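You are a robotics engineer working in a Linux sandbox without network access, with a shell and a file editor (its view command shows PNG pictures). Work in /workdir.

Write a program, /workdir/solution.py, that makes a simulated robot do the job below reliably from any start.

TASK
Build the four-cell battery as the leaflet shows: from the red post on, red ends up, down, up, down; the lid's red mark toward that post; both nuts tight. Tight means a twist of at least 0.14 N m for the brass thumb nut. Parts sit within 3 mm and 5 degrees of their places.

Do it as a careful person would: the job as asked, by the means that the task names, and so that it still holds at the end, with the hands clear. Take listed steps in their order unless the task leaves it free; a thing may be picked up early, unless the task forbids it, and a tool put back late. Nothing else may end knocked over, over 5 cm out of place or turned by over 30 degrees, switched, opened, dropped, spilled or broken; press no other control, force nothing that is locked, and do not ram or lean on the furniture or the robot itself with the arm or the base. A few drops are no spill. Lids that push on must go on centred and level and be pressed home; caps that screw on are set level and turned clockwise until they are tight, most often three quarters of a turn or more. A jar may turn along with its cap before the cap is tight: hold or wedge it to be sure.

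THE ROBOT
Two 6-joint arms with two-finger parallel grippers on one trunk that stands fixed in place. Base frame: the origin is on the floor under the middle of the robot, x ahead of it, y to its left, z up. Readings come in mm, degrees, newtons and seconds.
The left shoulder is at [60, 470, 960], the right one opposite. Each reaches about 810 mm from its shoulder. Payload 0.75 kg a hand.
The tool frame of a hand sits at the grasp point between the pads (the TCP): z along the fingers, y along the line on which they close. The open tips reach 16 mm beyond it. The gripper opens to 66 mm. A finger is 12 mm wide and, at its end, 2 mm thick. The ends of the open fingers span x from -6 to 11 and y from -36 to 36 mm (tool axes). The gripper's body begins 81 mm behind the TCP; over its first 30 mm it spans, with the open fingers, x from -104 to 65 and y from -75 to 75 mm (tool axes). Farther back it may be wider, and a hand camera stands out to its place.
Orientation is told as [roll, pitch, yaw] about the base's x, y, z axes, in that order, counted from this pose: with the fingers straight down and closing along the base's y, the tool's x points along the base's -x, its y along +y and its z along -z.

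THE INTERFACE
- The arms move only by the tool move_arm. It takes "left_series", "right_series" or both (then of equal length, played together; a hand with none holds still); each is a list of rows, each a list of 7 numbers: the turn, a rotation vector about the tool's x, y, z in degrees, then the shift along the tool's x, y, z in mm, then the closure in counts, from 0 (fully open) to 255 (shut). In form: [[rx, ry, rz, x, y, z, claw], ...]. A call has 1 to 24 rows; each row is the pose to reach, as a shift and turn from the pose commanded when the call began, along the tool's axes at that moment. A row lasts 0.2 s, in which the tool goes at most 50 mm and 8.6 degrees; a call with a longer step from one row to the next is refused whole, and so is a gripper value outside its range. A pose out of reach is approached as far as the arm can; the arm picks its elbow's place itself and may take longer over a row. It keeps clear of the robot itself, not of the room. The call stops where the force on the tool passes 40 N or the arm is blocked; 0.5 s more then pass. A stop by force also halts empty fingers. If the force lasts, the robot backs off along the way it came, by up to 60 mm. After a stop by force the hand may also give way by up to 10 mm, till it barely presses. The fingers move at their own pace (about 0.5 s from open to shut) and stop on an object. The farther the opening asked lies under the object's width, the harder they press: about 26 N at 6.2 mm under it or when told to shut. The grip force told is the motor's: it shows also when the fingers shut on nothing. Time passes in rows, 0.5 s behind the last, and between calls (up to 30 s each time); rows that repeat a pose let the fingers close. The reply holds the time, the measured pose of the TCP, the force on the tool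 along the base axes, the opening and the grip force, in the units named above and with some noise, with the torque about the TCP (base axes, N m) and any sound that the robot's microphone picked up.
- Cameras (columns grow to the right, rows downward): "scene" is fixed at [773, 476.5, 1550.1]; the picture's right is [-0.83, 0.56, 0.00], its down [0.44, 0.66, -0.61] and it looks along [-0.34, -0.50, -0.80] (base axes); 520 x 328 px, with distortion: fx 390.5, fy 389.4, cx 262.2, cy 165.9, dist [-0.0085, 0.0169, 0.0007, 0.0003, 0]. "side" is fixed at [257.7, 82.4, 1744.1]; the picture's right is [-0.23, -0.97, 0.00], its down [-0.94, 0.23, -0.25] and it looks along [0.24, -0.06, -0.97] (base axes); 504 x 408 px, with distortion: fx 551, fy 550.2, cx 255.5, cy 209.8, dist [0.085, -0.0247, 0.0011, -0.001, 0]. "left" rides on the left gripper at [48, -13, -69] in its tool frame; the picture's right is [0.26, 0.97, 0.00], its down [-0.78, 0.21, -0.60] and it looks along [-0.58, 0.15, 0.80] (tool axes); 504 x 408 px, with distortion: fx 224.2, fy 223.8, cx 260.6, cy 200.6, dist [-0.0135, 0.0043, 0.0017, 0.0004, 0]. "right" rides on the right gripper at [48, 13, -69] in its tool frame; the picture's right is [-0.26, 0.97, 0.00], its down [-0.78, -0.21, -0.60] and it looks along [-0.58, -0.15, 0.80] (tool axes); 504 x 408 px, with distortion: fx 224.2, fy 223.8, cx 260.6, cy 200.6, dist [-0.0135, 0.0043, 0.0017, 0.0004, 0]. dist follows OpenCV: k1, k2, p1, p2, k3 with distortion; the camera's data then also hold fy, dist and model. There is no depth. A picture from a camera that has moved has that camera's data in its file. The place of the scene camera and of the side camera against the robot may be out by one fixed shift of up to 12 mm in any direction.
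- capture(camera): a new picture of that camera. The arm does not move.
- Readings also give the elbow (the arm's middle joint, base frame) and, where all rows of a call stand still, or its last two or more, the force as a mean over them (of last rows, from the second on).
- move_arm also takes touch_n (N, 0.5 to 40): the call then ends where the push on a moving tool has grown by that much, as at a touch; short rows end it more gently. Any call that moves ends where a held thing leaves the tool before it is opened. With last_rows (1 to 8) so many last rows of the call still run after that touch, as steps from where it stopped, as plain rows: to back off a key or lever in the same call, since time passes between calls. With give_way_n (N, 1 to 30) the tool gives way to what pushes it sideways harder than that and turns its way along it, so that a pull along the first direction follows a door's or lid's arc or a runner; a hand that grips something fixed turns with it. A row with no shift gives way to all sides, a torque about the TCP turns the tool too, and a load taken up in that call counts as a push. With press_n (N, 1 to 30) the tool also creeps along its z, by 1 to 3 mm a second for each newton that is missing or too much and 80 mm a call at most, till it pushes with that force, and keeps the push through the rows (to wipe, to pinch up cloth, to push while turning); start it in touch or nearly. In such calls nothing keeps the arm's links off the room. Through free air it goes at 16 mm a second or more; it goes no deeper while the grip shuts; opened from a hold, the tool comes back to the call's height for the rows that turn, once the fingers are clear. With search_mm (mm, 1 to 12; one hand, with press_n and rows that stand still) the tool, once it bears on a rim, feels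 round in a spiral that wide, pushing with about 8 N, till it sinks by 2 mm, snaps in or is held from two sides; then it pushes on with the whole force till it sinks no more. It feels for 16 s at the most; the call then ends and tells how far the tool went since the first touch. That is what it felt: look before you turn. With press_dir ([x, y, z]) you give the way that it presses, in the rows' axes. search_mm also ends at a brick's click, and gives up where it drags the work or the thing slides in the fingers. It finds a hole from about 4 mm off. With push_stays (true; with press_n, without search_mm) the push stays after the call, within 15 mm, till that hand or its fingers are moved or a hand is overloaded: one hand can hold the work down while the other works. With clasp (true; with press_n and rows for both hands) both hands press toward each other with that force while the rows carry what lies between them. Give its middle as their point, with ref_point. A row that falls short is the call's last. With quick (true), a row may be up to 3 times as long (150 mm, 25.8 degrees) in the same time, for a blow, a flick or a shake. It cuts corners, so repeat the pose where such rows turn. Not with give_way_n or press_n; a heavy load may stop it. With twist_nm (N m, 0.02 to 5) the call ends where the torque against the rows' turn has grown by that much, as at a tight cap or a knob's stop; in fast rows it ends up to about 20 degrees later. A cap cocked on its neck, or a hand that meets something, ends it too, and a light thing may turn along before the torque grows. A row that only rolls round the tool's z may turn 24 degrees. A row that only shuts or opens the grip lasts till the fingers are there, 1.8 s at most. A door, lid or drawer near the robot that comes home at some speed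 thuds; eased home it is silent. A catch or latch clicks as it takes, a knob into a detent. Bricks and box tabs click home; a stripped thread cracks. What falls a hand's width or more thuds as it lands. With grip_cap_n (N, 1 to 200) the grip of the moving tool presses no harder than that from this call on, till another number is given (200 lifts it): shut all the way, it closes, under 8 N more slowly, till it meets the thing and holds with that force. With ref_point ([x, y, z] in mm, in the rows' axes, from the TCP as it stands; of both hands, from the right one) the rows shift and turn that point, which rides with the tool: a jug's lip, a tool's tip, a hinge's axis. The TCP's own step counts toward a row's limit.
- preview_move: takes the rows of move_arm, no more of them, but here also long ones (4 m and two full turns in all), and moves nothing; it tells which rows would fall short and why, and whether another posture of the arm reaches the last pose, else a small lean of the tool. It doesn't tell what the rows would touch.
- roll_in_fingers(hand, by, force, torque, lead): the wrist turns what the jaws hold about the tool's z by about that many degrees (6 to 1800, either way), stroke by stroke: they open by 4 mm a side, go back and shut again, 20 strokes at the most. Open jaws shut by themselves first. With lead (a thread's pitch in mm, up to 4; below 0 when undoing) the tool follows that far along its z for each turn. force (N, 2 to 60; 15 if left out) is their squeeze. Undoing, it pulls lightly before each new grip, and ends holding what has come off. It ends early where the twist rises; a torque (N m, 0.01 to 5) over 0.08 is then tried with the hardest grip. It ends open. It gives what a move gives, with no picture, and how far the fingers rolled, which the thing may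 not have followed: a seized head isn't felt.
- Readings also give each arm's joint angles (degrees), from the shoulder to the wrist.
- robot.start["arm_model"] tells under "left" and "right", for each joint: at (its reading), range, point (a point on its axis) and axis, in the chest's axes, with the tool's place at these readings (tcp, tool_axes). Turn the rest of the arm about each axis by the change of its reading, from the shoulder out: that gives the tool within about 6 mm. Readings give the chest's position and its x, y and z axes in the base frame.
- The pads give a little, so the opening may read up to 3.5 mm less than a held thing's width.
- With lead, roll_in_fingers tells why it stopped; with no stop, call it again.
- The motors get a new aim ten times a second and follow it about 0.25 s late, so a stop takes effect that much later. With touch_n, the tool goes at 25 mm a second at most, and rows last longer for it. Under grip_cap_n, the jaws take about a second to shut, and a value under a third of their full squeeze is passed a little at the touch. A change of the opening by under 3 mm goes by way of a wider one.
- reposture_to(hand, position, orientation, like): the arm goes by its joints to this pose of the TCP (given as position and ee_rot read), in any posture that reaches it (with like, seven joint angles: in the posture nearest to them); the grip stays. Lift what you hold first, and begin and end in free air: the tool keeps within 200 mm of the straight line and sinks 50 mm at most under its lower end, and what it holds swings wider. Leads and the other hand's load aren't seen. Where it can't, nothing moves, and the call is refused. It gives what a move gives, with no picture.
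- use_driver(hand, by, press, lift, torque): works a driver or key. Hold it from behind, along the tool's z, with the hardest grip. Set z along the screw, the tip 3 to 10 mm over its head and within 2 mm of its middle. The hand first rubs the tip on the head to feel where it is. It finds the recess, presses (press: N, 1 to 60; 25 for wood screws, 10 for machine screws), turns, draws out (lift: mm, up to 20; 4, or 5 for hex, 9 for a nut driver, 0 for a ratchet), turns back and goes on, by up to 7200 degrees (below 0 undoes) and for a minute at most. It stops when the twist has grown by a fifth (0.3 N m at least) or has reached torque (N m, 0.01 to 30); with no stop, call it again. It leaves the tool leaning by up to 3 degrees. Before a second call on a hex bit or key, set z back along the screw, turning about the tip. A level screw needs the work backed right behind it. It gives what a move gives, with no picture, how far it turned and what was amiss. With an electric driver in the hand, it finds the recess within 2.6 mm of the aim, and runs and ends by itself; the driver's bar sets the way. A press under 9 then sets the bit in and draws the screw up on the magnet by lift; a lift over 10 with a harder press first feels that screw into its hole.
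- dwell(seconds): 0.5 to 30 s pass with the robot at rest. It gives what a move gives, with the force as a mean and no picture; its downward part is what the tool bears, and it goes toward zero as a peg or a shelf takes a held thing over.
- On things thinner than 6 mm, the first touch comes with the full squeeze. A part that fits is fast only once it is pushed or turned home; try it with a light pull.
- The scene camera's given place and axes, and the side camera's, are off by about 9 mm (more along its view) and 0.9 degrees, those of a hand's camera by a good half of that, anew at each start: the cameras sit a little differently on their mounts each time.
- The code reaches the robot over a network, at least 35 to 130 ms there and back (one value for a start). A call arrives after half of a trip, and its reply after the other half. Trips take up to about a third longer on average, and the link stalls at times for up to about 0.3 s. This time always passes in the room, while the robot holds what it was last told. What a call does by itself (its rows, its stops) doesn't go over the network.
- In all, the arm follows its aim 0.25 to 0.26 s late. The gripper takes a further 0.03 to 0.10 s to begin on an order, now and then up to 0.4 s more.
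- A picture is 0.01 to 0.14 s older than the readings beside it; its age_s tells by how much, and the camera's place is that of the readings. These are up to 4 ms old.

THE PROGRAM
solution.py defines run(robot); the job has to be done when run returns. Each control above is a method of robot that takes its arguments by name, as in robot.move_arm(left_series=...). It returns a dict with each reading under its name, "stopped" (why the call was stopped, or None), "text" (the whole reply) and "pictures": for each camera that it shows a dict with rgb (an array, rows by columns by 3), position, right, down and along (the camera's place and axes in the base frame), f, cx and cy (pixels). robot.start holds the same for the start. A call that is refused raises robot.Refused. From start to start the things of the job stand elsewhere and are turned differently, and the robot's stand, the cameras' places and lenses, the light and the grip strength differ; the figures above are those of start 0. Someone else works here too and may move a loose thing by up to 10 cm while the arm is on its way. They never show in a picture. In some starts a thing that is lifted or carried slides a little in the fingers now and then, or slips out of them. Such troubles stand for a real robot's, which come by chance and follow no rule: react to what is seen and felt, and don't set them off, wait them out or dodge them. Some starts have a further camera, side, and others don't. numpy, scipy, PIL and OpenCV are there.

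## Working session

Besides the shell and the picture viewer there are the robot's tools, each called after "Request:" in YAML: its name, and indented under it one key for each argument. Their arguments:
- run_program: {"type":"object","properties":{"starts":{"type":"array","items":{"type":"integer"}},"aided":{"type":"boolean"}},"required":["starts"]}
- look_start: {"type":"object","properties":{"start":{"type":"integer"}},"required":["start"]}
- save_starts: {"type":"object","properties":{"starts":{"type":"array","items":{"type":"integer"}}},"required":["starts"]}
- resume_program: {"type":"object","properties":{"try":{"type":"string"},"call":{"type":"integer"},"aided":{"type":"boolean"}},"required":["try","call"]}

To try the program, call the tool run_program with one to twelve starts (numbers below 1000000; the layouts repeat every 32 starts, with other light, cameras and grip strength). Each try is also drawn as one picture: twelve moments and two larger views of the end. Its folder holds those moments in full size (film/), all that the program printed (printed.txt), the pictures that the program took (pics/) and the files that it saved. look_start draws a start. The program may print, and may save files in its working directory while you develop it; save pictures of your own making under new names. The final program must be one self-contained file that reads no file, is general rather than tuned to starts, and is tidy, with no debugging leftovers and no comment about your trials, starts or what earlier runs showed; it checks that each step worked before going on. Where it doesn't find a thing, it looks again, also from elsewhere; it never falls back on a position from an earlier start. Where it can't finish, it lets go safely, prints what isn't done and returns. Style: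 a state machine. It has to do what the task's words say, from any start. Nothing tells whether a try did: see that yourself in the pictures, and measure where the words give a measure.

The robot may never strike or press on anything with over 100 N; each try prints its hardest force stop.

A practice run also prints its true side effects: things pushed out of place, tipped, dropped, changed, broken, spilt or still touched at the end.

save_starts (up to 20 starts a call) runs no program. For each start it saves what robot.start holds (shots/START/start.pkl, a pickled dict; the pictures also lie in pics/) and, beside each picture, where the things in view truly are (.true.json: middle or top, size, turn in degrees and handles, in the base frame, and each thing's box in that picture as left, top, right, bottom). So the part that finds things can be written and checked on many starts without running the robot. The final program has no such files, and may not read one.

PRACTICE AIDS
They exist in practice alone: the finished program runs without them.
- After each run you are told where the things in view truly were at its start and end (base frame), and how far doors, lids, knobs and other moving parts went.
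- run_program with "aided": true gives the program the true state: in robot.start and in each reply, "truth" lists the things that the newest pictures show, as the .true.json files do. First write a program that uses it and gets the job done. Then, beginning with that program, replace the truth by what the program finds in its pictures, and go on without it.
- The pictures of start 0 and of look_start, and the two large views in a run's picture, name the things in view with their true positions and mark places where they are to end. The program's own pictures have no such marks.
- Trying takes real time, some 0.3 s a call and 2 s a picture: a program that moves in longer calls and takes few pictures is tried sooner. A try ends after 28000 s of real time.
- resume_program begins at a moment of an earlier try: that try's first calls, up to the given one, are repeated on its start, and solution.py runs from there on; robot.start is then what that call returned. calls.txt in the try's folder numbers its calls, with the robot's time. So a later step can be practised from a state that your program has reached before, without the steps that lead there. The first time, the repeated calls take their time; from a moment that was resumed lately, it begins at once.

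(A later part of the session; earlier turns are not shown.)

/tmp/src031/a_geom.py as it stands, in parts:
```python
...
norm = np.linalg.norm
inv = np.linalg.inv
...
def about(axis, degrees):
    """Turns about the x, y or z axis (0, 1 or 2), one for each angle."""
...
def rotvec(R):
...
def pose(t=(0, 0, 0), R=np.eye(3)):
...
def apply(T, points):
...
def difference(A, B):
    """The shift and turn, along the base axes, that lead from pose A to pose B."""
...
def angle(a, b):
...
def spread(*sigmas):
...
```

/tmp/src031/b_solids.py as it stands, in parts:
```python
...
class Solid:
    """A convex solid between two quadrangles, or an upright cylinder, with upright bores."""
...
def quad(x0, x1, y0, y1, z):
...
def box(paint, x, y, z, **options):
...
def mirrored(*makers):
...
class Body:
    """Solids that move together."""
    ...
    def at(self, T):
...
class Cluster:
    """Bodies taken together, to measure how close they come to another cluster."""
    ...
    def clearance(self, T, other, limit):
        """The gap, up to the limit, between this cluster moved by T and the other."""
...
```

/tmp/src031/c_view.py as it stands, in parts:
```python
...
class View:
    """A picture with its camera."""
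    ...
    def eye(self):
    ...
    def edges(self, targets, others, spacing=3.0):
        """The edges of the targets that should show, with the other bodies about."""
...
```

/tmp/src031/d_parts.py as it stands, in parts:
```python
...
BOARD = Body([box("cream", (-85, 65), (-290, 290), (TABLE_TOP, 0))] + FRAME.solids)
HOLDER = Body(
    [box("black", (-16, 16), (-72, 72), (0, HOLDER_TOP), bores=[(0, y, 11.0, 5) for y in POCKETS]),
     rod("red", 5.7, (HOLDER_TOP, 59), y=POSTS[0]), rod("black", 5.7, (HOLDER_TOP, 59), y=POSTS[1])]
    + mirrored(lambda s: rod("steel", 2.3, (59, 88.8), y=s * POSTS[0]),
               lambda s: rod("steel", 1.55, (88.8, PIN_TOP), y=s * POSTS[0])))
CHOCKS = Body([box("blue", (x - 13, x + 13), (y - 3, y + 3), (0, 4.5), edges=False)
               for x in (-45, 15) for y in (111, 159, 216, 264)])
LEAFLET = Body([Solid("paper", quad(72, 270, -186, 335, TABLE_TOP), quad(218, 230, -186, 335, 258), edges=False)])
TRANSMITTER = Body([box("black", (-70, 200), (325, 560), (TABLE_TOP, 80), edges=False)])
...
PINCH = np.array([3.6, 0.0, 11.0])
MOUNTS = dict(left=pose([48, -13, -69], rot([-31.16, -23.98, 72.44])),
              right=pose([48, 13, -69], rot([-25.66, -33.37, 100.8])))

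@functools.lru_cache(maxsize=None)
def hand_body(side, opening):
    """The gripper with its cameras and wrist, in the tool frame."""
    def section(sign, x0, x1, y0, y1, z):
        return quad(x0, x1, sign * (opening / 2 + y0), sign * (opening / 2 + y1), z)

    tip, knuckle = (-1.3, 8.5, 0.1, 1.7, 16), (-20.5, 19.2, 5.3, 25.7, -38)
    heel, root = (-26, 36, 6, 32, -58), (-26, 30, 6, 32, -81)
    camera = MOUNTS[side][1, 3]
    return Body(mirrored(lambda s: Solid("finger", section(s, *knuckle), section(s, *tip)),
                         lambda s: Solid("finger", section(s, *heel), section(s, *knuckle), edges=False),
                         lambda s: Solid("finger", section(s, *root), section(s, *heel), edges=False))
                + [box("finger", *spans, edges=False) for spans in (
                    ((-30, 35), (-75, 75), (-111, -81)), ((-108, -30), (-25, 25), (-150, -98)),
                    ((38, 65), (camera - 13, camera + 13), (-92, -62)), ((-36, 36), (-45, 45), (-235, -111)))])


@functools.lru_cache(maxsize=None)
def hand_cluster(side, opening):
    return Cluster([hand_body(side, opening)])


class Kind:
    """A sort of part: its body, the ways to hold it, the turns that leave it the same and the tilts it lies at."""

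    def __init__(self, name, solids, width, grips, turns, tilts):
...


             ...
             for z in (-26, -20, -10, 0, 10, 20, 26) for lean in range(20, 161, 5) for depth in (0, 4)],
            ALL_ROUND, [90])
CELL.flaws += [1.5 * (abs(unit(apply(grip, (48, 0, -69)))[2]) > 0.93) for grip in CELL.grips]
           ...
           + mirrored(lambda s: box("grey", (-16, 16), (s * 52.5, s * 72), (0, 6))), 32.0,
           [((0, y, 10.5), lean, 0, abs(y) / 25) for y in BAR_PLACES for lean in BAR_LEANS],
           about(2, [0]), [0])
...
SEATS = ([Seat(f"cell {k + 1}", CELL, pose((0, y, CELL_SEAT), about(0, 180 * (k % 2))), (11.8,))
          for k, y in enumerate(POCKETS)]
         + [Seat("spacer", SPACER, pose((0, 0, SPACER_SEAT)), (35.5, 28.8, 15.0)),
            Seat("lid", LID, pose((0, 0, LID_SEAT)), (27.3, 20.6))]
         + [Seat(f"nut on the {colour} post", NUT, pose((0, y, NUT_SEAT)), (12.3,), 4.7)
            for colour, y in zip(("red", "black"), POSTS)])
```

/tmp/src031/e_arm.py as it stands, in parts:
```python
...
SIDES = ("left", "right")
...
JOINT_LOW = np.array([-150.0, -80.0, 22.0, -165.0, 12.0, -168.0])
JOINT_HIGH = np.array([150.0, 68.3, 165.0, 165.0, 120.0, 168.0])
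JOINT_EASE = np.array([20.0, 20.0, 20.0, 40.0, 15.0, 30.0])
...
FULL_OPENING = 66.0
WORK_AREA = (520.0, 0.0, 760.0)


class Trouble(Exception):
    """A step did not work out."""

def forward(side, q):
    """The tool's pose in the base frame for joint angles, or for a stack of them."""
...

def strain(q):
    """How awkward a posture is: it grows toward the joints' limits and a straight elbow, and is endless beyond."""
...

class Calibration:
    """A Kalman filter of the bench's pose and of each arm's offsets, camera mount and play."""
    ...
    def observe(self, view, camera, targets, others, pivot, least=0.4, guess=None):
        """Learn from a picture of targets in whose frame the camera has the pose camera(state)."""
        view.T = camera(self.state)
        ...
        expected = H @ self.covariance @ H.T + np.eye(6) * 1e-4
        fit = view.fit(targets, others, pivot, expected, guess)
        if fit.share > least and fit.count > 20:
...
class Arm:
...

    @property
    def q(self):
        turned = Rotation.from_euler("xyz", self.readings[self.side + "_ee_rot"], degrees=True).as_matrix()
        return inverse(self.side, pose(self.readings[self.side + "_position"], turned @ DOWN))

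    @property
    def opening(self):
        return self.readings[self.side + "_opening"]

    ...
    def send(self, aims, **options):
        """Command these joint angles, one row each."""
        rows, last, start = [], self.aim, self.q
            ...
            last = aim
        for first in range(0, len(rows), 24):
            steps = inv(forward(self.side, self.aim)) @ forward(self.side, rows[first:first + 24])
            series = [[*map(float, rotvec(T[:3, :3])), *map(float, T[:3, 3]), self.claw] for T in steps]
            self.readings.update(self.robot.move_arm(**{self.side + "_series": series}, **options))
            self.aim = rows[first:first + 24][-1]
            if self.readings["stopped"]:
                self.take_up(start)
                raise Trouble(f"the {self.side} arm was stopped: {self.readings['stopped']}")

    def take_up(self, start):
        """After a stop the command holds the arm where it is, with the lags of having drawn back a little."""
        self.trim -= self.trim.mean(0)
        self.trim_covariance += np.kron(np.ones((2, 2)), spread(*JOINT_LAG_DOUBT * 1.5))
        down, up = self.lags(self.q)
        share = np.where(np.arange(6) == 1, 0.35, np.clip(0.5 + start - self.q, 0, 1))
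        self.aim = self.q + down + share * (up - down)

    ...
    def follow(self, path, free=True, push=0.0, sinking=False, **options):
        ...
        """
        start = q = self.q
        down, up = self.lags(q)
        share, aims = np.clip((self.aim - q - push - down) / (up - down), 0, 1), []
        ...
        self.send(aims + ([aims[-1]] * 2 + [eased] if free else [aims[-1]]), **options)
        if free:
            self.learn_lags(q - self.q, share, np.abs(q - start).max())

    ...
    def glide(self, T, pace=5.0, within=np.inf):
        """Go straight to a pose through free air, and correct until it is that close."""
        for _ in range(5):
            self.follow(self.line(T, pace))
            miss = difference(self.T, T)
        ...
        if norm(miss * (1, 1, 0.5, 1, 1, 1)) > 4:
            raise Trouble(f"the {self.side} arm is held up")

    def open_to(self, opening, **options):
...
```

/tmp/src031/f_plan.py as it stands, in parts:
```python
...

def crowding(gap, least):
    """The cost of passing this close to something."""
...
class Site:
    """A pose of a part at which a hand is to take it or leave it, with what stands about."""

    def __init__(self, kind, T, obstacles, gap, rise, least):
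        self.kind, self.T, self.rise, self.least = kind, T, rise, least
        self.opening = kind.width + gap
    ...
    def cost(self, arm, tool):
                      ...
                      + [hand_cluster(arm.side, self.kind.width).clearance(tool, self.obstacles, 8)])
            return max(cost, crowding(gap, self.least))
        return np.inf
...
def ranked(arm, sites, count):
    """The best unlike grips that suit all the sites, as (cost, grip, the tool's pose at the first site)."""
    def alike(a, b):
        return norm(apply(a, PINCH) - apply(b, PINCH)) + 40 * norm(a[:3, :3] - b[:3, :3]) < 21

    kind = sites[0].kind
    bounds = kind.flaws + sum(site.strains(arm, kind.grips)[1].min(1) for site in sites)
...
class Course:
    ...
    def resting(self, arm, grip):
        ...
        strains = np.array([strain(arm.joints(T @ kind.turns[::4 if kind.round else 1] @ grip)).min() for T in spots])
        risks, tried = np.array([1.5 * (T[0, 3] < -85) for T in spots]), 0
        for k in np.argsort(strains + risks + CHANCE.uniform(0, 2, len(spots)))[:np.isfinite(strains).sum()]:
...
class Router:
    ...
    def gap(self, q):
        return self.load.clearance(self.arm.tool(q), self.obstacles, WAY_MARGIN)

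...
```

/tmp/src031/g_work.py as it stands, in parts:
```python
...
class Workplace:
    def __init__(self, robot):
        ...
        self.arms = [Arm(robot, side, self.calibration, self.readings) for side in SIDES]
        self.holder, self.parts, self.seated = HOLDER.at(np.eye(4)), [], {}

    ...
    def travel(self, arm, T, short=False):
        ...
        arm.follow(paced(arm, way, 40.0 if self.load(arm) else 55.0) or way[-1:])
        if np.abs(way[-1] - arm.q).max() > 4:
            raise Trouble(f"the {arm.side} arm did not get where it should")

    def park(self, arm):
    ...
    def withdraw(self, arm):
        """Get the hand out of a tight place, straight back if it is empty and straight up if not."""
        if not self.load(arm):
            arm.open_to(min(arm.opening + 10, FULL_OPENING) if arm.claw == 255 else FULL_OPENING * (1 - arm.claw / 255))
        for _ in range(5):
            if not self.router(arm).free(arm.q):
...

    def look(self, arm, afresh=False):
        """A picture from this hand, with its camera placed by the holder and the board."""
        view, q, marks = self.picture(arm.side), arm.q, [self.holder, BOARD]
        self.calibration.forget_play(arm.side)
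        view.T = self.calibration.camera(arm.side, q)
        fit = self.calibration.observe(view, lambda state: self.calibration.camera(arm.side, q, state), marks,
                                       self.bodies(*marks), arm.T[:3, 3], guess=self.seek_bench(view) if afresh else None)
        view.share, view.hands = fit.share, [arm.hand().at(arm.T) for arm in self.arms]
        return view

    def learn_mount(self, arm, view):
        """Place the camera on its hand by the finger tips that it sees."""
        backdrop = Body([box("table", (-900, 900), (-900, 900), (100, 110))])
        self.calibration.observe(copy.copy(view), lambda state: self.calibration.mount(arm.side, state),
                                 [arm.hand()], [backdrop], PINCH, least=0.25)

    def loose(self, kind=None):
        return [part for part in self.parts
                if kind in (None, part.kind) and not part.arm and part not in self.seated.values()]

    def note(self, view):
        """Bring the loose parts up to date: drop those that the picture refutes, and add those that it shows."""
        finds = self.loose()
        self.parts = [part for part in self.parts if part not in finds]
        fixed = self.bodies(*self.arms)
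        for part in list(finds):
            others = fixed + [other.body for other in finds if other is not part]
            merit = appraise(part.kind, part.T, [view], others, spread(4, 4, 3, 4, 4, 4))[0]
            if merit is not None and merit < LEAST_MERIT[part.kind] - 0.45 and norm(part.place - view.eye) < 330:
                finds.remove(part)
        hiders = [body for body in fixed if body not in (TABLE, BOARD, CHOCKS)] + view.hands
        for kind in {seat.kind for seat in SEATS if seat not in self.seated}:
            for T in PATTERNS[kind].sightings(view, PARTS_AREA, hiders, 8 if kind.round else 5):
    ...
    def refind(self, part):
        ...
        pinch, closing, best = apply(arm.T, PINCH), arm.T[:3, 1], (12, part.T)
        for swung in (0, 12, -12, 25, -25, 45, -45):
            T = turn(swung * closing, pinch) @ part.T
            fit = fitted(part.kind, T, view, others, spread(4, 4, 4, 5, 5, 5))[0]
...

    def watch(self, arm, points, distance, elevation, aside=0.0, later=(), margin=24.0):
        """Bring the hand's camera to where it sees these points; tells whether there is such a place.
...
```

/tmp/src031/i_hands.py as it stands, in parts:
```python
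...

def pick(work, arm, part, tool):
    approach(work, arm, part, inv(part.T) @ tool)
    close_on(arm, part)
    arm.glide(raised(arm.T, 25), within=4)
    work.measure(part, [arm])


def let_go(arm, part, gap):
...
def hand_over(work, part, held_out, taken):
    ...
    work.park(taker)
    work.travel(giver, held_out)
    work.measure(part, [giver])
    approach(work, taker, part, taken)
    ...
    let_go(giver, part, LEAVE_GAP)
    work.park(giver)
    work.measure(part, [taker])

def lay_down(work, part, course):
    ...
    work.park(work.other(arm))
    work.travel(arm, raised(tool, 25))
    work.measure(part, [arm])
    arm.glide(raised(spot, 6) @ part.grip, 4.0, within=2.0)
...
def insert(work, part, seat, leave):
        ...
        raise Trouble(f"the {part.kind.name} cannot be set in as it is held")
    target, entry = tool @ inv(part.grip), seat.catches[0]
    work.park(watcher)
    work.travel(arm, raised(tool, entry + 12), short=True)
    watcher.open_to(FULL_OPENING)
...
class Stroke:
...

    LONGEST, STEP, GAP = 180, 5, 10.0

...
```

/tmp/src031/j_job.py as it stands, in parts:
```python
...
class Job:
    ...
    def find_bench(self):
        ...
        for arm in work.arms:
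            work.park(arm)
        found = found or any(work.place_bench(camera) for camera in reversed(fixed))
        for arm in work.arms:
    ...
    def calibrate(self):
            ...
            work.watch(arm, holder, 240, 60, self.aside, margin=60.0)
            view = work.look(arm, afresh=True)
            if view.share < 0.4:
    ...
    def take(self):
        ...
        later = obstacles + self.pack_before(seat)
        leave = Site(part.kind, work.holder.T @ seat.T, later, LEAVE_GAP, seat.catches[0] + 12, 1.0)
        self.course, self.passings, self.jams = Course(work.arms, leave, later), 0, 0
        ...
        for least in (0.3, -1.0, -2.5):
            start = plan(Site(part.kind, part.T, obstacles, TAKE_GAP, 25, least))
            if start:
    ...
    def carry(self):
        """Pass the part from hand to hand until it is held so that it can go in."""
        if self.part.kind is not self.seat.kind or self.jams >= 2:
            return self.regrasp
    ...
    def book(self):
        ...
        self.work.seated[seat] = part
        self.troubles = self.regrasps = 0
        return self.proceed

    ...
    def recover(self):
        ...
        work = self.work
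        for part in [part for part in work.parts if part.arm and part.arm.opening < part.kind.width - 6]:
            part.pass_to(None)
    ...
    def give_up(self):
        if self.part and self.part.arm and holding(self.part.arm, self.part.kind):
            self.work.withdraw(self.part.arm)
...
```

View /workdir/pics/a.png

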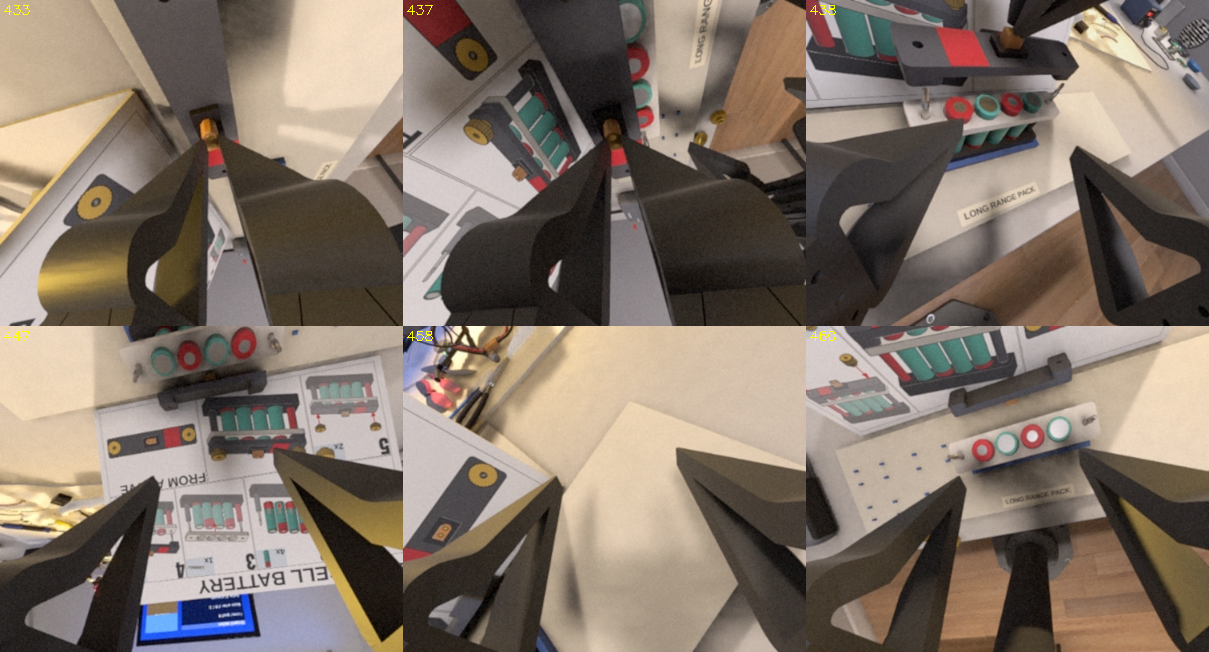

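```bash
cd /workdir/dev && cat > /tmp/e1.py <<'E'
from ed import *
# parts
between('d_parts.py','CHOCKS = ','LEAFLET = ','''CHOCKS = Body([box("blue", (x + a * 8.65, x + a * 12.15), (y + b * 21.2, y + b * 26.8), (0, 3.5))
               for x, y, a, b in itertools.product((-45, 15), (135, 240), (1, -1), (1, -1))])
''')
between('d_parts.py','@functools.lru_cache(maxsize=None)\ndef hand_body','class Kind','''@functools.lru_cache(maxsize=None)
def hand_body(side, opening, hollow=5.3):
    """The gripper with its camera and wrist, in the tool frame. The fingers look hollowed toward their roots."""
    def section(sign, x0, x1, y0, y1, z):
        return quad(x0, x1, sign * (opening / 2 + y0), sign * (opening / 2 + y1), z)

    tip, knuckle = (-1.3, 8.5, 0.1, 1.7, 16), (-20.5, 19.2, hollow, 25.7, -38)
    heel, root = (-26, 36, hollow, 32, -58), (-26, 30, hollow, 32, -81)
    camera = MOUNTS[side][1, 3]
    motor = [(-108, -25, -85), (-30, -25, -72), (-30, 25, -72), (-108, 25, -85)]
    return Body(mirrored(lambda s: Solid("finger", section(s, *knuckle), section(s, *tip)),
                         lambda s: Solid("finger", section(s, *heel), section(s, *knuckle), edges=False),
                         lambda s: Solid("finger", section(s, *root), section(s, *heel), edges=False))
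                + [Solid("finger", quad(-108, -30, -25, 25, -150), motor, edges=False)]
                + [box("finger", *spans, edges=False) for spans in (
                    ((-30, 35), (-75, 75), (-111, -77)), ((38, 65), (camera - 13, camera + 13), (-92, -62)),
                    ((-36, 36), (-45, 45), (-235, -111)))])


@functools.lru_cache(maxsize=None)
def hand_cluster(side, opening):
    return Cluster([hand_body(side, opening, 0.1)])


''')
sub('d_parts.py','ALL_ROUND, [90])','ALL_ROUND, [90, 0, 180])')
sub('d_parts.py','[((0, y, 10.5), lean, 0, abs(y) / 25) for y in BAR_PLACES for lean in BAR_LEANS],','''[((0, y, z), lean, 0, abs(y) / 25 + 0.2 * (z - 8))
            for y in BAR_PLACES for lean in BAR_LEANS for z in (8, 10.5)],''')
# arm
sub('e_arm.py','WORK_AREA = (520.0, 0.0, 760.0)\n','''WORK_AREA = (520.0, 0.0, 760.0)
STAND_EDGE, STAND_MARGIN = np.array([[172.0], [834.0]]), 28.0
HAND_BALLS = np.array([(0, 0, -200, 35), (0, 32, -69, 41), (0, -32, -69, 41), (-85, 0, -112, 29), (42, 0, -96, 24),
                       (0, 30, -9, 21), (0, -30, -9, 21)], float)
''')
between('e_arm.py','def strain(q):','class Calibration','''def stand_room(q):
    """How much nearer the hand may come to the plate that bears the arms."""
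    T = forward(SIDES[0], q)[..., [0, 2], :]
    beyond = np.maximum(T[..., :3] @ HAND_BALLS[:, :3].T + T[..., 3:] - STAND_EDGE, 0)
    return (norm(beyond, axis=-2) - HAND_BALLS[:, 3]).min(-1) - STAND_MARGIN


def strain(q):
    """How awkward postures are: it grows toward the joints' limits, a straight elbow and the robot's stand."""
    room = np.minimum(q - JOINT_LOW, JOINT_HIGH - q) / JOINT_EASE
    cost = (np.maximum(1 - room, 0) ** 2).sum(-1) + 0.3 * (np.abs(q[..., [3, 5]]) / 180).sum(-1)
    cost += 1.8 * np.maximum(1 - (q[..., 2] - JOINT_LOW[2]) / 42, 0) ** 2
    within, stand = (room >= 0).all(-1), np.full(cost.shape, -1.0)
    stand[within] = stand_room(q[within])
    return np.where(stand > 0, cost + 2 * np.maximum(1 - stand / 32, 0) ** 2, np.inf)


''')
sub('e_arm.py','''        """Learn from a picture of targets in whose frame the camera has the pose camera(state)."""''','''        """Learn from a picture of targets in whose frame the camera has the pose camera(state), or about the guess."""''')
sub('e_arm.py','fit = view.fit(targets, others, pivot, expected, guess)','fit = view.fit(targets, others, pivot, expected, None if guess is None else view.T @ inv(guess))')
between('e_arm.py','        for first in range(0, len(rows), 24):','    def take_up','''        for first in range(0, len(rows), 24):
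            batch = np.array(rows[first:first + 24])
            steps = inv(forward(self.side, self.aim)) @ forward(self.side, batch)
            series = [[*map(float, rotvec(T[:3, :3])), *map(float, T[:3, 3]), self.claw] for T in steps]
            reply = self.robot.move_arm(**{self.side + "_series": series}, **options)
            self.readings.update(reply)
            self.aim = batch[-1]
            hindrance = reply["stopped"] or next((name for name in reply if "out of reach" in name), None)
            if hindrance:
                self.take_up(start)
                if self.shut or "left the tool" not in hindrance:
                    raise Trouble(f"the {self.side} arm was stopped: {hindrance}")
                self.send(rows[first + norm(batch - self.aim, axis=1).argmin():], **options)
                return

''')
sub('e_arm.py','''        """Command these joint angles, one row each."""''','''        """Command these joint angles, one row each. Open fingers that brush past a thing are no reason to stop."""''')
sub('e_arm.py','''    @property
    def T(self):
        return self.tool(self.q)
''','''    @property
    def shut(self):
        return self.claw == 255

    @property
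    def T(self):
        return self.tool(self.q)
''')
sub('e_arm.py','''        start = q = self.q
        down, up''','''        start, q, opening = self.q, self.q, self.opening
        down, up''')
sub('e_arm.py','''        if free:
            self.learn_lags(''','''        if self.shut and abs(self.opening - opening) > 2.5:
            raise Trouble(f"what the {self.side} hand held has slipped")
        if free:
            self.learn_lags(''')
sub('e_arm.py','''        for _ in range(5):
            self.follow(self.line(T, pace))''','''        trim = self.trim.copy()
        for _ in range(5):
            self.follow(self.line(T, pace))''')
sub('e_arm.py','''> 4:
            raise Trouble(f"the {self.side} arm is held up")''','''> 4:
            self.trim = trim
            raise Trouble(f"the {self.side} arm is held up")''')
# plan
sub('f_plan.py','''        return self.load.clearance(self.arm.tool(q), self.obstacles, WAY_MARGIN)''','''        return self.load.clearance(self.arm.tool(q), self.obstacles, WAY_MARGIN + min(stand_room(q), 0))''')
sub('f_plan.py','''    """A pose of a part at which a hand is to take it or leave it, with what stands about."""

    def __init__(self, kind, T, obstacles, gap, rise, least):
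        self.kind, self.T, self.rise, self.least = kind, T, rise, least''','''    """A pose of a part at which a hand is to take or leave it, with what stands about and the tool poses to shun."""

    def __init__(self, kind, T, obstacles, gap, rise, least, shunned=()):
        self.kind, self.T, self.rise, self.least, self.shunned = kind, T, rise, least, shunned''')
sub('f_plan.py','''            return max(cost, crowding(gap, self.least))''','''            return max(cost, crowding(gap, self.least)) + 2.5 * sum(alike(tool, T, 30) for T in self.shunned)''')
sub('f_plan.py','''    def alike(a, b):
        return norm(apply(a, PINCH) - apply(b, PINCH)) + 40 * norm(a[:3, :3] - b[:3, :3]) < 21

''','')
sub('f_plan.py','def crowding(','''def alike(a, b, within=21):
    """Whether two tool poses pinch much the same spot from much the same side."""
    return norm(apply(a, PINCH) - apply(b, PINCH)) + 40 * norm(a[:3, :3] - b[:3, :3]) < within


def crowding(''')
sub('f_plan.py','''        risks, tried = np.array([1.5 * (T[0, 3] < -85) for T in spots]), 0''','''        risks, tried = np.array([1.5 * (T[0, 3] < -85) + 4.0 * (T[2, 3] > 20) for T in spots]), 0''')
# work
sub('g_work.py','''        if np.abs(way[-1] - arm.q).max() > 4:
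''','''        if np.abs(way[-1] - arm.q).max() > 4:
            arm.take_up(arm.q)
''')
sub('g_work.py','''            arm.open_to(min(arm.opening + 10, FULL_OPENING) if arm.claw == 255 else FULL_OPENING * (1 - arm.claw / 255))
''','''            arm.open_to(arm.opening + 10)
''')
sub('g_work.py','''        if not self.load(arm):
            arm.open_to(arm''','''        if arm.shut and not self.load(arm):
            arm.open_to(arm''')
between('g_work.py','    def look(self','    def loose','''    def look(self, arm, afresh=False):
        """A picture from this hand, with its camera placed by the holder and the board."""
        view, marks = self.picture(arm.side), [self.holder, BOARD, CHOCKS]
        camera = functools.partial(self.calibration.camera, arm.side, arm.q)
        self.calibration.forget_play(arm.side)
        view.T = camera()
        found = self.seek_bench(view) if afresh else None
        fit = self.calibration.observe(view, camera, marks, self.bodies(*marks), arm.T[:3, 3],
                                       guess=None if found is None else inv(found) @ view.T)
        view.share, view.hands = fit.share, [arm.hand().at(arm.T) for arm in self.arms]
        return view

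    def learn_mount(self, arm, views):
        """Place the camera on its hand by the finger tips, where the pictures agree on it; tells whether they do."""
        backdrop = [Body([box("table", (-900, 900), (-900, 900), (100, 110))])]
        shots = [(copy.copy(view), [view.hands[self.arms.index(arm)].at(np.eye(4))]) for view in views]
        mount, options = functools.partial(self.calibration.mount, arm.side), []

        def tried(view, fingers, T, shift):
            view.T = T
            fit = view.fit(fingers, backdrop, PINCH, spread(*[shift] * 3, *[shift / 10] * 3))
            return fit.share, inv(fit.move) @ T

        for shot in shots:
            T = tried(*shot, mount(), 4.0)[1]
            options.append((np.mean([tried(*other, T, 0.3)[0] ** 0.5 for other in shots]) ** 2, T))
        share, T = max(options, key=lambda option: option[0])
        for view, fingers in shots if share > 0.35 else []:
            self.calibration.observe(view, mount, fingers, backdrop, PINCH, least=0.25, guess=T)
        return share > 0.35

''')
sub('g_work.py','''        for swung in (0, 12, -12, 25, -25, 45, -45):
            T = turn(swung * closing, pinch) @ part.T''','''        for slid, swung in itertools.product((0, 9, 18), (0, 12, -12, 25, -25, 45, -45)):
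            T = turn(swung * closing, pinch) @ raised(part.T, -slid)''')
sub('i_hands.py','LONGEST, STEP, GAP = 180, 5, 10.0','LONGEST, STEP, GAP = 180, 5, 15.0')
sub('i_hands.py','''    target, entry = tool @ inv(part.grip), seat.catches[0]
''','''    target, entry = tool @ inv(part.grip), seat.catches[0]
    work.attempts.append(tool)
''')
sub('i_hands.py','''def pick(work, arm, part, tool):
''','''def pick(work, arm, part, tool):
    work.attempts.append(tool)
''')
sub('i_hands.py','''    arm.glide(raised(arm.T, 25), within=4)
    work.measure(part, [arm])
''','''    arm.glide(raised(arm.T, 25), within=4)
    work.attempts.pop()
    work.check_grip(part)
''')
sub('i_hands.py','''    work.travel(giver, held_out)
    work.measure(part, [giver])''','''    work.travel(giver, held_out)
    work.check_grip(part)''')
sub('i_hands.py','''    work.park(giver)
    work.measure(part, [taker])''','''    work.park(giver)
    work.check_grip(part)''')
sub('i_hands.py','''    work.travel(arm, raised(tool, 25))
    work.measure(part, [arm])''','''    work.travel(arm, raised(tool, 25))
    work.check_grip(part)''')
sub('g_work.py','''    def watch(self''','''    def check_grip(self, part):
        """See how a held part sits in the fingers now."""
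        if not self.measure(part, [part.arm]):
            self.refind(part)

    def watch(self''')
sub('g_work.py','''        self.holder, self.parts, self.seated = HOLDER.at(np.eye(4)), [], {}''','''        self.holder, self.parts, self.seated, self.attempts = HOLDER.at(np.eye(4)), [], {}, []''')
# job
between('j_job.py','            view = work.look(arm, afresh=True)','            work.park(arm)\n            self.calibrated','''            views = [work.look(arm, afresh=True)]
            if views[0].share < 0.35:
                raise Trouble(f"the {arm.side} hand does not see the holder")
            for opening, aside in ((30, -35), (FULL_OPENING, 35)):
                arm.open_to(opening)
                work.watch(arm, holder, 165, 48, aside + self.aside)
                views.append(work.look(arm))
            if not work.learn_mount(arm, views):
                raise Trouble(f"the {arm.side} hand does not see its finger tips")
            work.note(work.look(arm))
''')
sub('j_job.py','LEAVE_GAP, seat.catches[0] + 12, 1.0)','LEAVE_GAP, seat.catches[0] + 12, 1.0, work.attempts)')
sub('j_job.py','obstacles, TAKE_GAP, 25, least))','obstacles, TAKE_GAP, 25, least, work.attempts))')
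sub('j_job.py','''        self.troubles = self.regrasps = 0
''','''        self.work.attempts.clear()
        self.troubles = self.regrasps = 0
''')
sub('j_job.py','''        if self.part.kind is not self.seat.kind or self.jams >= 2:''','''        if self.part.kind is not self.seat.kind or self.jams >= 2 or not holding(self.part.arm, self.part.kind):''')
sub('j_job.py','part.arm.opening < part.kind.width - 6]','part.arm.opening < 2]')
sub('j_job.py','''        if self.part and self.part.arm and holding(self.part.arm, self.part.kind):''','''        if self.part and self.part.arm and self.part.arm.opening > 2:''')
E
python3 /tmp/e1.py && cat fake.py | head -50 && cat layouts.py
```

```text
Traceback (most recent call last):
  File "/tmp/e1.py", line 1, in <module>
    from ed import *
ModuleNotFoundError: No module named 'ed'
```

```bash
cd /workdir/dev && export OMP_NUM_THREADS=1 PYTHONPATH=/workdir/dev; python3 /tmp/e1.py && cat fake.py | head -50 && cat layouts.py
```

```text
"""kinematic fake robot with rendered pictures: a smoke test of the state machine"""
from layouts import *
class Sim:
    class Refused(Exception): pass
    def __init__(s,k):
        s.start=pickle.load(open(f'/workdir/shots/{k}/start.pkl','rb'));s.H,P=layout(k);s.n=0;s.log=[0]
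        s.B=pose(s.H);s.parts=[[kd,s.B@T,None,None] for kd,T in P];s.r={k:v for k,v in s.start.items() if k!='pictures'}
        s.T={h:pose(s.r[h+'_position'],rpy(s.r[h+'_ee_rot'])) for h in SIDES};s.cmd=dict(s.T);s.t=0;s.spun={}
    def bodies(s):
        return [b.at(s.B) for b in SCENERY+[HOLDER]]+[p[0].body.at(p[1]) for p in s.parts]+[hand_body(h,round(s.r[h+'_opening']*2)/2).at(s.T[h]) for h in SIDES]
    def capture(s,camera):
        s.n+=1;p=dict(s.start['pictures'][camera])
        if camera in SIDES:
            C=s.T[camera]@MOUNTS[camera];p.update(position=C[:3,3],right=C[:3,0],down=C[:3,1],along=C[:3,2])
        v=View(p);im=render(v,s.bodies())[...,::-1].astype(np.float32)
        p['rgb']=np.clip(cv2.GaussianBlur(im,(0,0),.7)+np.random.normal(0,2,im.shape),0,255).astype(np.uint8)
        return dict(pictures={camera:p})
    def move_arm(s,left_series=None,right_series=None,twist_nm=None,**o):
        s.n+=1;h='left' if left_series else 'right';rows=left_series or right_series;r=rows[-1];s.t+=.2*len(rows)+.5;stop=None
        c0=s.cmd[h];old=s.T[h];q=inverse(h,old)
        for r in rows:
            s.cmd[h]=c0@pose(r[3:6],rot(r[:3]));a=inverse(h,s.cmd[h])
            st=norm((forward(h,a)@(0,0,-WRIST,1))[:2]-SHOULDERS[h][:2])/590;lag=JOINT_LAG.copy();lag[0,1]+=SHOULDER_LAG_AT_STRETCH*st**1.5
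            q=np.clip(q,a-lag[1],a-lag[0])
        T=forward(h,q)
        for p in s.parts:
            if p[2]==h and p[0] is NUT and abs(abs(p[1][1,3]-s.H[1])-61)<3 and abs(p[1][0,3]-s.H[0])<3 and p[1][2,3]-s.H[2]<98 and twist_nm:
                k=id(p);s.spun[k]=s.spun.get(k,0)+abs(rotvec(T[:3,:3]@old[:3,:3].T)[2]);s.spun['on']=k
                p[1]=pose((*p[1][:2,3],s.H[2]+NUT_SEAT+max(0,4.7-s.spun[k]/450)));p[3]=None
                if s.spun[k]>2100: stop='torque';T=old;s.cmd[h]=forward(h,inverse(h,old)+lag.mean(0))
        s.T[h]=T;op=66*(1-r[6]/255)
        for p in s.parts:
            if p[2]==h and p[3] is not None: p[1]=T@p[3]
            loc=apply(inv(p[1])@T,PINCH)
            if op<p[0].width and (p[0].body.planes@(*loc,1)).max(1).min()<3:
                if s.r[h+'_opening']>p[0].width: p[2],p[3]=h,(None if id(p) in s.spun else inv(T)@p[1])
                op=p[0].width-1.2
            elif p[2]==h:
                p[2]=None
                for st in SEATS:
                    G=s.B@raised(st.T,st.rest)
                    if st.kind is p[0] and norm(G[:3,3]-p[1][:3,3])<4.5 and id(p) not in s.spun: p[1]=Part(p[0],p[1]).like(G)
        s.r.update({h+'_position':T[:3,3].tolist(),h+'_ee_rot':Rotation.from_matrix(T[:3,:3]@DOWN.T).as_euler('xyz',degrees=True).tolist(),h+'_opening':op,'stopped':stop,'time':s.t})
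        return dict(s.r)
if __name__=='__main__':
    import lib
    for f in ('recorder','z0'): exec(open(f'/workdir/dev/{f}.py').read(),lib.__dict__)
    lib.main(Sim(int(sys.argv[1])))
from lib import *
def things(s):
    seen={}
    for f in glob.glob(f'/workdir/shots/{s%32}/pics/*.true.json'):
        for t in json.load(open(f))['things']: seen[(t['name'],tuple(t['centre']))]=t
    return [seen[k] for k in sorted(seen)]
def layout(s):
    T=things(s);H=np.array([t for t in T if t['name']=='cell holder'][0]['centre']);H[2]=758.8
    P=[]
    for t in T:
        c=np.array(t['centre'])-H
        if t['name']=='teal cell': P.append((CELL,pose(c,about(0,90))))
        if t['name']=='white spacer': P.append((SPACER,pose(c,about(2,t['yaw']+90)@about(1,-t['tilt']))))
        if t['name']=='grey contact lid': P.append((LID,pose((c[0],c[1],0),about(2,t['yaw']+90))))
        if t['name']=='brass thumb nut':
            R=about(1,-t['tilt']) if t['tilt']<80 else about(2,t['yaw'])@about(1,-t['tilt'])
            P.append((NUT,pose(c+2*R[:,2],R)))
    return H,P
class Fake:
    def __init__(s,k): s.start=pickle.load(open(f'/workdir/shots/{k}/start.pkl','rb'))
def arms(s,H):
    cal=Calibration();cal.state[:3]=H;return cal,[Arm(Fake(s),h,cal) for h in SIDES]
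def lean(T): return f'{angle(-T[:3,2],Z):.0f}@{heading(-T[:3,2]):.0f}'
```

```bash
cd /workdir/dev && export OMP_NUM_THREADS=1; cat > c6.py <<'E'
"""c6.py RUN...: redo the calibration from a run's logged pictures; judge the mount by later pictures"""
from replay import *
back=[Body([box("table",(-900,900),(-900,900),(100,110))])]
for run in sys.argv[1:]:
    R=Replay(run);W=Workplace(R);views={s:[] for s in SIDES};out=[];later={s:[] for s in SIDES};placed=False;sh={s:[] for s in SIDES};M={}
    for n,(name,kw,r) in enumerate(R.log[1:130],1):
        r=R.fill(r)
        if name=='move_arm': W.readings.update(r);continue
        cam=kw['camera'];W.picture=lambda c,r=r:View(r['pictures'][c])
        if cam not in SIDES: placed=placed or W.place_bench(cam);continue
        arm=W.arms[SIDES.index(cam)]
        if len(views[cam])<3:
            views[cam].append(W.look(arm,afresh=not views[cam]));sh[cam].append(round(views[cam][-1].share,2))
            if len(views[cam])==3: ok=W.learn_mount(arm,views[cam]);M[cam]=(ok,W.calibration.mount(cam),W.calibration.state[Calibration.MOUNT[cam]].round(1))
        elif arm.opening>28 and len(later[cam])<7:
            v=W.look(arm);sh[cam].append(round(v.share,2));v.T=M[cam][1];f=v.fit([arm.hand()],back,PINCH,spread(1.5,1.5,1.5,.1,.1,.1),np.eye(4));later[cam].append(np.r_[f.share,difference(pose(PINCH),f.move@pose(PINCH))[:3]])
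    for s in SIDES:
        if s in M: print(run[4:],s[0],M[s][0],M[s][2][:3],'later',np.median(later[s],0).round(1) if later[s] else '',*[f'{100*x:.0f}' for x in sh[s]],flush=True)
E
(python3 c6.py 031_start{0,3,8,11,12,16} > /tmp/o1 2>&1 & python3 c6.py 031_start{20,21,22,28,30,31} > /tmp/o2 2>&1; wait); cat /tmp/o1 /tmp/o2 | sed 's/  */ /g'
```

```text
start0 l True [-4.7 1.4 -0.8] later [ 0.8 -0. 0. -0. ] 76 69 75 77 60 57 44 64 60 52
start0 r True [ 0.9 0.6 -0.6] later [ 0.6 -0. -0. 0. ] 63 63 68 66 74 47 50 60 59
start3 l True [-0.9 1.7 -6.1] later [ 0.5 0. -0. 0. ] 73 75 72 73 49 61 67 64 60 64
start3 r True [-5.1 7.8 3.8] later [0.8 0. 0. 0. ] 75 73 74 79 75 71 70 63
start8 l True [ 5.3 5.9 -1. ] later 56 74 84
start8 r True [ 5. -1.5 -10.3] later 76 74 62
start11 l True [-4.5 3.1 1.9] later [ 0.9 -0. 0. -0. ] 67 75 74 52 57 49 52 69 60 63
start11 r True [ 1. -0.3 -1.4] later [ 0.8 -0.1 -0. 0.2] 78 82 82 82 65 67 45 62 57 54
start12 l True [ 4. 3.3 -5.2] later [ 0.9 -0. -0. 0.1] 64 83 81 73 60 54 49 54 54 58
start12 r True [ 1.5 -1.1 -6.5] later [ 0.9 -0. 0. 0.1] 78 70 77 67 76 91 75 79 79 76
start16 l True [ 0.5 -3.6 -3.4] later [ 0.8 -0. 0. 0.1] 62 83 81 82 66 79 82 77 51 68
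start16 r True [-7.3 -5.4 10.6] later [ 0. -0. 0.1 0. ] 70 71 69 88 9 9
start20 l True [-0.3 -3.1 -0.3] later [ 0.9 -0.1 0. 0.1] 73 75 77 71 65 67 52 78 72 75
start20 r True [-0. -5.5 6.4] later [ 0.8 -0. -0. 0.1] 70 66 76 80 53 57 57 56
start21 l True [-0.5 4. -5. ] later [ 0.9 -0.1 0. 0.2] 65 74 84 77 56 74 68 65 62 62
start21 r True [ 5.2 4.7 -11.4] later [ 0.9 0. -0. -0. ] 78 71 72 77 81 65 76 76 58 53
start22 l True [-2.9 3.8 -0.4] later [ 0.8 -0.1 -0. 0.1] 64 82 68 72 73 73 72 49 63 50
start22 r True [-0.7 0.5 3.2] later [ 0.9 0. -0. -0. ] 68 70 81 84 78 65 46 40 58 57
start28 l True [-10.1 -3.1 9.2] later [ 0.9 -0. 0. -0. ] 62 69 74 81 53 55 56 70 50 48
start28 r True [ 0.1 -1.9 4.8] later [ 1. 0. -0. -0.] 63 77 78 67 80 59 41 43 58 56
start30 l True [ 0.1 -0.7 -8.2] later [ 0.9 -0.1 0. 0.2] 48 64 70 72 61 59 52 77 71 68
start30 r True [ 1.6 1.1 -0.9] later [ 0.8 -0.1 -0. 0.2] 85 73 66 76 56 66 58 59 48
start31 l True [ 5.5 -4.2 -6. ] later [ 0.9 -0. 0. 0.2] 62 73 72 74 78 41 30 49 51 51
start31 r True [ 6.4 -1.4 -0.1] later [ 0.9 -0. 0. 0.1] 60 76 77 94 80 97 70 82 34 58
```

```bash
cd /workdir/dev && export OMP_NUM_THREADS=1; cat > c7.py <<'E'
from replay import *
back=[Body([box("table",(-900,900),(-900,900),(100,110))])]
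R=Replay(sys.argv[1]);side=sys.argv[2];W=Workplace(R);V=[];ims=[]
for n,(name,kw,r) in enumerate(R.log[1:130],1):
    r=R.fill(r)
    if name=='move_arm': W.readings.update(r)
    elif kw['camera']==side and len(V)<5: V.append((View(r['pictures'][side]),W.arms[SIDES.index(side)].hand()))
a=MOUNTS[side][:3,2];cov=spread(3,3,3,.35,.35,.35);cov[:3,:3]+=6.5**2*np.outer(a,a)
for v,h in V:
    v.T=MOUNTS[side].copy();f=v.fit([h],back,PINCH,cov);T=inv(f.move)@v.T;S=[]
    for w,g in V: w.T=T;S.append(w.fit([g],back,PINCH,spread(.3,.3,.3,.03,.03,.03)).share)
    print(difference(MOUNTS[side],T).round(1),round(f.share,2),np.round(S,2));v.T=T;ims.append(overlay(v,v.edges([h],back),s=1,crop=((250,250),400,280)))
mont(ims[:3],'/workdir/pics/a.png',3,1,['']*3)
E
python3 c7.py 031_start16 right
```

```text
[-7.3 -5.4 10.5  0.  -0.1  0. ] 0.82 [0.82 0.87 0.76 0.59 0.06]
[-7.3 -5.4 10.4 -0.  -0.1  0. ] 0.87 [0.82 0.87 0.76 0.58 0.06]
[-7.4 -5.5 10.5 -0.  -0.1 -0. ] 0.76 [0.82 0.87 0.76 0.59 0.06]
[-7.4 -5.4 10.4  0.1 -0.1 -0. ] 0.58 [0.82 0.87 0.75 0.58 0.04]
[-5.5  3.1 -2.1  0.   0.  -0.1] 0.22 [0.13 0.01 0.12 0.16 0.23]
```

View /workdir/pics/a.png

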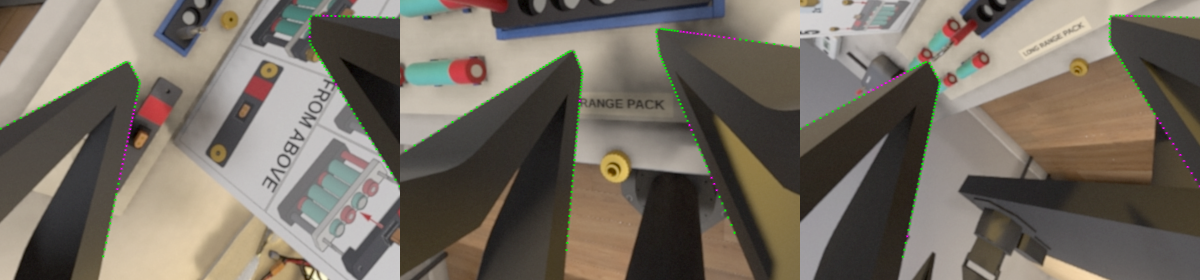

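```bash
cd /workdir/dev && export OMP_NUM_THREADS=1 PYTHONPATH=/workdir/dev; python3 - <<'E'
from ed import *
between('e_arm.py','        arm = (0.8, 1.0','        self.state, self.cov','''        arm = (0.8, 1.0, 1.2, 2.5, 2.5, 2.5, 3.0, 3.0, 3.0, 0.35, 0.35, 0.35, 0.7, 0.7, 0.7, 0.25, 0.25, 0.25)
        self.prior = spread(20, 20, 10, 2, *arm, *arm)
        for side, mount in self.MOUNT.items():
            along = np.r_[6.5 * MOUNTS[side][:3, 2], 0, 0, 0]
            self.prior[mount, mount] += np.outer(along, along)
''')
between('g_work.py','        def tried(view','        share, T = max','''        def tried(view, fingers, T, doubt):
            view.T, place = T, Calibration.MOUNT[arm.side]
            fit = view.fit(fingers, backdrop, PINCH, doubt * self.calibration.prior[place, place])
            return fit.share, inv(fit.move) @ T

        for shot in shots:
            T = tried(*shot, mount(), 1.0)[1]
            options.append((np.mean([tried(*other, T, 0.01)[0] ** 0.5 for other in shots]) ** 2, T))
''')
E
(timeout 570 python3 fake.py 22 > /tmp/o1 2>&1 & timeout 570 python3 p2.py 3 12 20 0 30 8 28 > /tmp/o2 2>&1; wait); grep -c '#' /tmp/o1; grep -B1 '!!\|Error' /tmp/o1 | cut -c1-200; tail -3 /tmp/o1 | cut -c1-200; cat /tmp/o2
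```

```text
0
    import cv2,sys,numpy as np
ModuleNotFoundError: No module named 'cv2'
  File "/workdir/dev/mont.py", line 1, in <module>
    import cv2,sys,numpy as np
ModuleNotFoundError: No module named 'cv2'
Traceback (most recent call last):
  File "/workdir/dev/p2.py", line 1, in <module>
    from layouts import *
  File "/workdir/dev/layouts.py", line 1, in <module>
    from lib import *
  File "/workdir/dev/lib.py", line 3, in <module>
    from mont import mont
  File "/workdir/dev/mont.py", line 1, in <module>
    import cv2,sys,numpy as np
ModuleNotFoundError: No module named 'cv2'
```

```bash
cd /workdir/dev && export OMP_NUM_THREADS=1; grep -c "def tried(view, fingers, T, doubt)" ../src/g_work.py
(timeout 570 python3 fake.py 22 > /tmp/o1 2>&1 & timeout 570 python3 p2.py 3 12 20 0 30 8 28 > /tmp/o2 2>&1; wait); grep -c '#' /tmp/o1; grep -B1 '!!\|Error' /tmp/o1 | cut -c1-200; tail -3 /tmp/o1 | cut -c1-200; cat /tmp/o2
```

```text
1
57
#review c645 t1175  L649:0.99 sit [0.0 -0.0 -0.0 0.1 -0.1 0.0] sit [0.1 -0.0 -0.1 0.1 0.3 0.0] sit [0.1 -0.1 0.0 -0.0 -0.4 -0.0] sit [0.1 0.0 0.0 -0.1 -0.1 -0.0] sit [0.0 0.0 -0.0 0.0 -0.0 -0.0] sit [
#clear c649 t1183  
#report c650 t1186  The battery is built and both nuts are tight.
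start 3 [435. -40.] | n r25q57 rest1[-62.  70.] 17s | c l0q66 rest5[-62.   0.] 58s | c r26q101 rest3[-62. -35.] 31s | c r40q111 rest3[-62. -35.] 42s | c r40q111 rest3[-62. -35.] 27s Not done: the cell 1 is not in place; the cell 2 is not in place; the cell 3 is not in place; the cell 4 is not in place; the spacer is not in place; the lid is not in place; the nut on the red post is not in place; the nut on the black post is not in place; the nut on the red post is not tight; the nut on the black post is not tight.
Traceback (most recent call last):
  File "/workdir/dev/p2.py", line 22, in <module>
    while st not in (J.set_in,J.inspect): st=st()
                                             ~~^^
TypeError: 'NoneType' object is not callable
```

```bash
cd /workdir/dev && export OMP_NUM_THREADS=1; cat > p4.py <<'E'
"""p4.py START...: the best final grips for each seat"""
from layouts import *
def gd(g): return f'z{apply(g,PINCH)[2]:.0f}y{apply(g,PINCH)[1]:.0f}l{angle(-g[:3,2],Z):.0f}'
for s in map(int,sys.argv[1:]):
    H,P=layout(s);J=Job(Fake(s));W=J.work;W.calibration.state[:3]=H;W.parts=[];print('start',s,H[:2])
    for seat in SEATS:
        leave=Site(seat.kind,seat.T,W.bodies(*W.arms),LEAVE_GAP,seat.catches[0]+12,1.0)
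        print(' ',seat.name[:14],*[a.side[0]+': '+' '.join(f'{c:.1f}({gd(g)} {lean(T)})' for c,g,T in ranked(a,[leave],6)[:3]) for a in W.arms],flush=True)
        p=Part(seat.kind,seat.T);W.parts.append(p)
E
python3 p4.py 3 0 1
```

```text
start 3 [435. -40.]
  cell 1 l: 0.2(z16y-1l20 20@90) 0.3(z17y-3l40 40@90) 0.4(z-4y-2l25 25@90) r: 0.1(z16y-1l20 20@-120) 0.1(z-4y-2l25 25@-113) 0.2(z17y-3l40 40@-105)
  cell 2 l: 1.3(z-22y-2l155 25@90) 3.8(z-22y-1l160 20@90) r: 0.2(z-16y-1l160 20@-90) 0.2(z4y-2l155 25@-98) 0.6(z-23y-2l145 35@-98)
  cell 3 l: 1.7(z22y-2l25 25@90) 4.5(z22y-1l20 20@90) r: 0.2(z16y-1l20 20@-90) 0.2(z-4y-2l25 25@-90) 0.4(z17y-3l40 40@-90)
  cell 4 l: 2.5(z-23y-2l150 30@90) 5.8(z-26y0l155 25@90) r: 0.2(z-16y-1l160 20@-90) 0.4(z4y-2l155 25@-90) 0.4(z-17y-3l140 40@-90)
  spacer l: 0.6(z2y0l35 35@90) 0.6(z2y0l35 35@90) 0.7(z2y0l40 40@90) r: 0.5(z2y0l15 15@-90) 0.5(z2y0l15 15@-90) 0.6(z2y0l40 40@-90)
  lid l: 1.2(z10y0l60 60@90) 1.3(z10y0l45 45@90) 1.3(z10y0l35 35@90) r: 0.9(z11y0l15 15@-90) 1.0(z10y0l15 15@-90) 1.2(z10y0l40 40@-90)
  nut on the red l: 0.5(z2y0l20 20@135) 0.7(z2y0l70 70@75) 0.7(z2y0l20 20@98) r: 0.6(z2y0l25 25@-120) 0.7(z2y0l70 70@-158) 0.8(z2y0l45 45@-75)
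  nut on the bla l: 0.7(z2y0l40 40@112) 0.8(z3y0l55 55@150) 0.8(z2y0l65 65@150) r: 0.4(z0y0l0 0@-180) 0.4(z0y0l0 0@-180) 0.5(z2y0l20 20@-128)
start 0 [585.  10.]
  cell 1 l: 1.2(z24y-3l60 60@98) 1.2(z17y-3l45 45@98) 1.6(z18y-3l60 60@90) r: 1.7(z23y-3l50 50@-128) 2.2(z26y0l75 75@-150) 2.3(z26y0l65 65@-150)
  cell 2 l:  r: 5.5(z-26y0l140 40@-120) 5.8(z-26y0l140 40@-113)
  cell 3 l:  r: 3.0(z18y-4l65 65@-98) 3.3(z24y-4l65 65@-98) 4.3(z10y0l50 50@-98)
  cell 4 l:  r: 1.4(z-24y-3l120 60@-98) 1.9(z-24y-3l120 60@-98) 3.2(z-20y0l140 40@-98)
  spacer l: 2.9(z2y20l60 60@90) 2.9(z2y-20l60 60@90) 2.9(z2y20l60 60@90) r: 3.7(z2y-40l60 60@-90) 3.7(z2y40l60 60@-90) 3.7(z2y-40l60 60@-90)
  lid l: 3.2(z10y10l60 60@90) 3.2(z10y10l60 60@90) 3.5(z10y30l55 55@90) r: 4.0(z10y-30l60 60@-90) 4.0(z10y-30l60 60@-90) 4.3(z10y-50l55 55@-90)
  nut on the red l: 0.6(z2y0l40 40@150) 0.8(z2y0l50 50@112) 0.8(z2y0l65 65@105) r: 1.5(z3y0l75 75@-150) 1.5(z2y0l70 70@-150) 2.7(z2y0l50 50@-135)
  nut on the bla l: 1.2(z2y0l70 70@150) 1.2(z3y0l75 75@150) 1.3(z2y0l50 50@135) r: 0.5(z2y0l40 40@-142) 0.8(z2y0l50 50@-172) 0.8(z2y0l65 65@-165)
start 1 [485. -90.]
  cell 1 l: 0.7(z17y-3l40 40@98) 0.7(z18y-3l60 60@90) 0.7(z18y-3l60 60@90) r: 0.1(z16y-1l20 20@-120) 0.1(z-4y-2l25 25@-113) 0.2(z17y-3l40 40@-98)
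  cell 2 l:  r: 0.2(z-16y-1l160 20@-90) 0.2(z4y-2l155 25@-98) 0.6(z-23y-2l145 35@-98)
  cell 3 l:  r: 0.2(z16y-1l20 20@-90) 0.2(z-4y-2l25 25@-90) 0.4(z17y-3l40 40@-90)
  cell 4 l:  r: 0.2(z-16y-1l160 20@-90) 0.4(z-17y-3l140 40@-90) 0.4(z4y-2l155 25@-90)
  spacer l: 1.3(z2y0l60 60@90) 1.3(z2y0l60 60@90) 1.3(z2y0l60 60@90) r: 0.5(z2y0l15 15@-90) 0.5(z2y0l15 15@-90) 0.6(z2y0l15 15@-90)
  lid l: 1.7(z10y0l60 60@90) 1.7(z10y0l60 60@90) 2.3(z10y20l55 55@90) r: 0.9(z11y0l15 15@-90) 1.1(z11y0l20 20@-90) 1.2(z10y0l60 60@-90)
  nut on the red l: 0.6(z2y0l35 35@135) 0.8(z2y0l50 50@90) 0.8(z2y0l60 60@90) r: 0.6(z2y0l25 25@-120) 0.7(z2y0l70 70@180) 0.8(z2y0l45 45@-90)
  nut on the bla l: 1.5(z2y0l70 70@142) 1.7(z2y0l60 60@142) 3.4(z0y0l50 50@128) r: 0.4(z0y0l0 0@-180) 0.4(z0y0l0 0@-180) 0.5(z2y0l20 20@-150)
```

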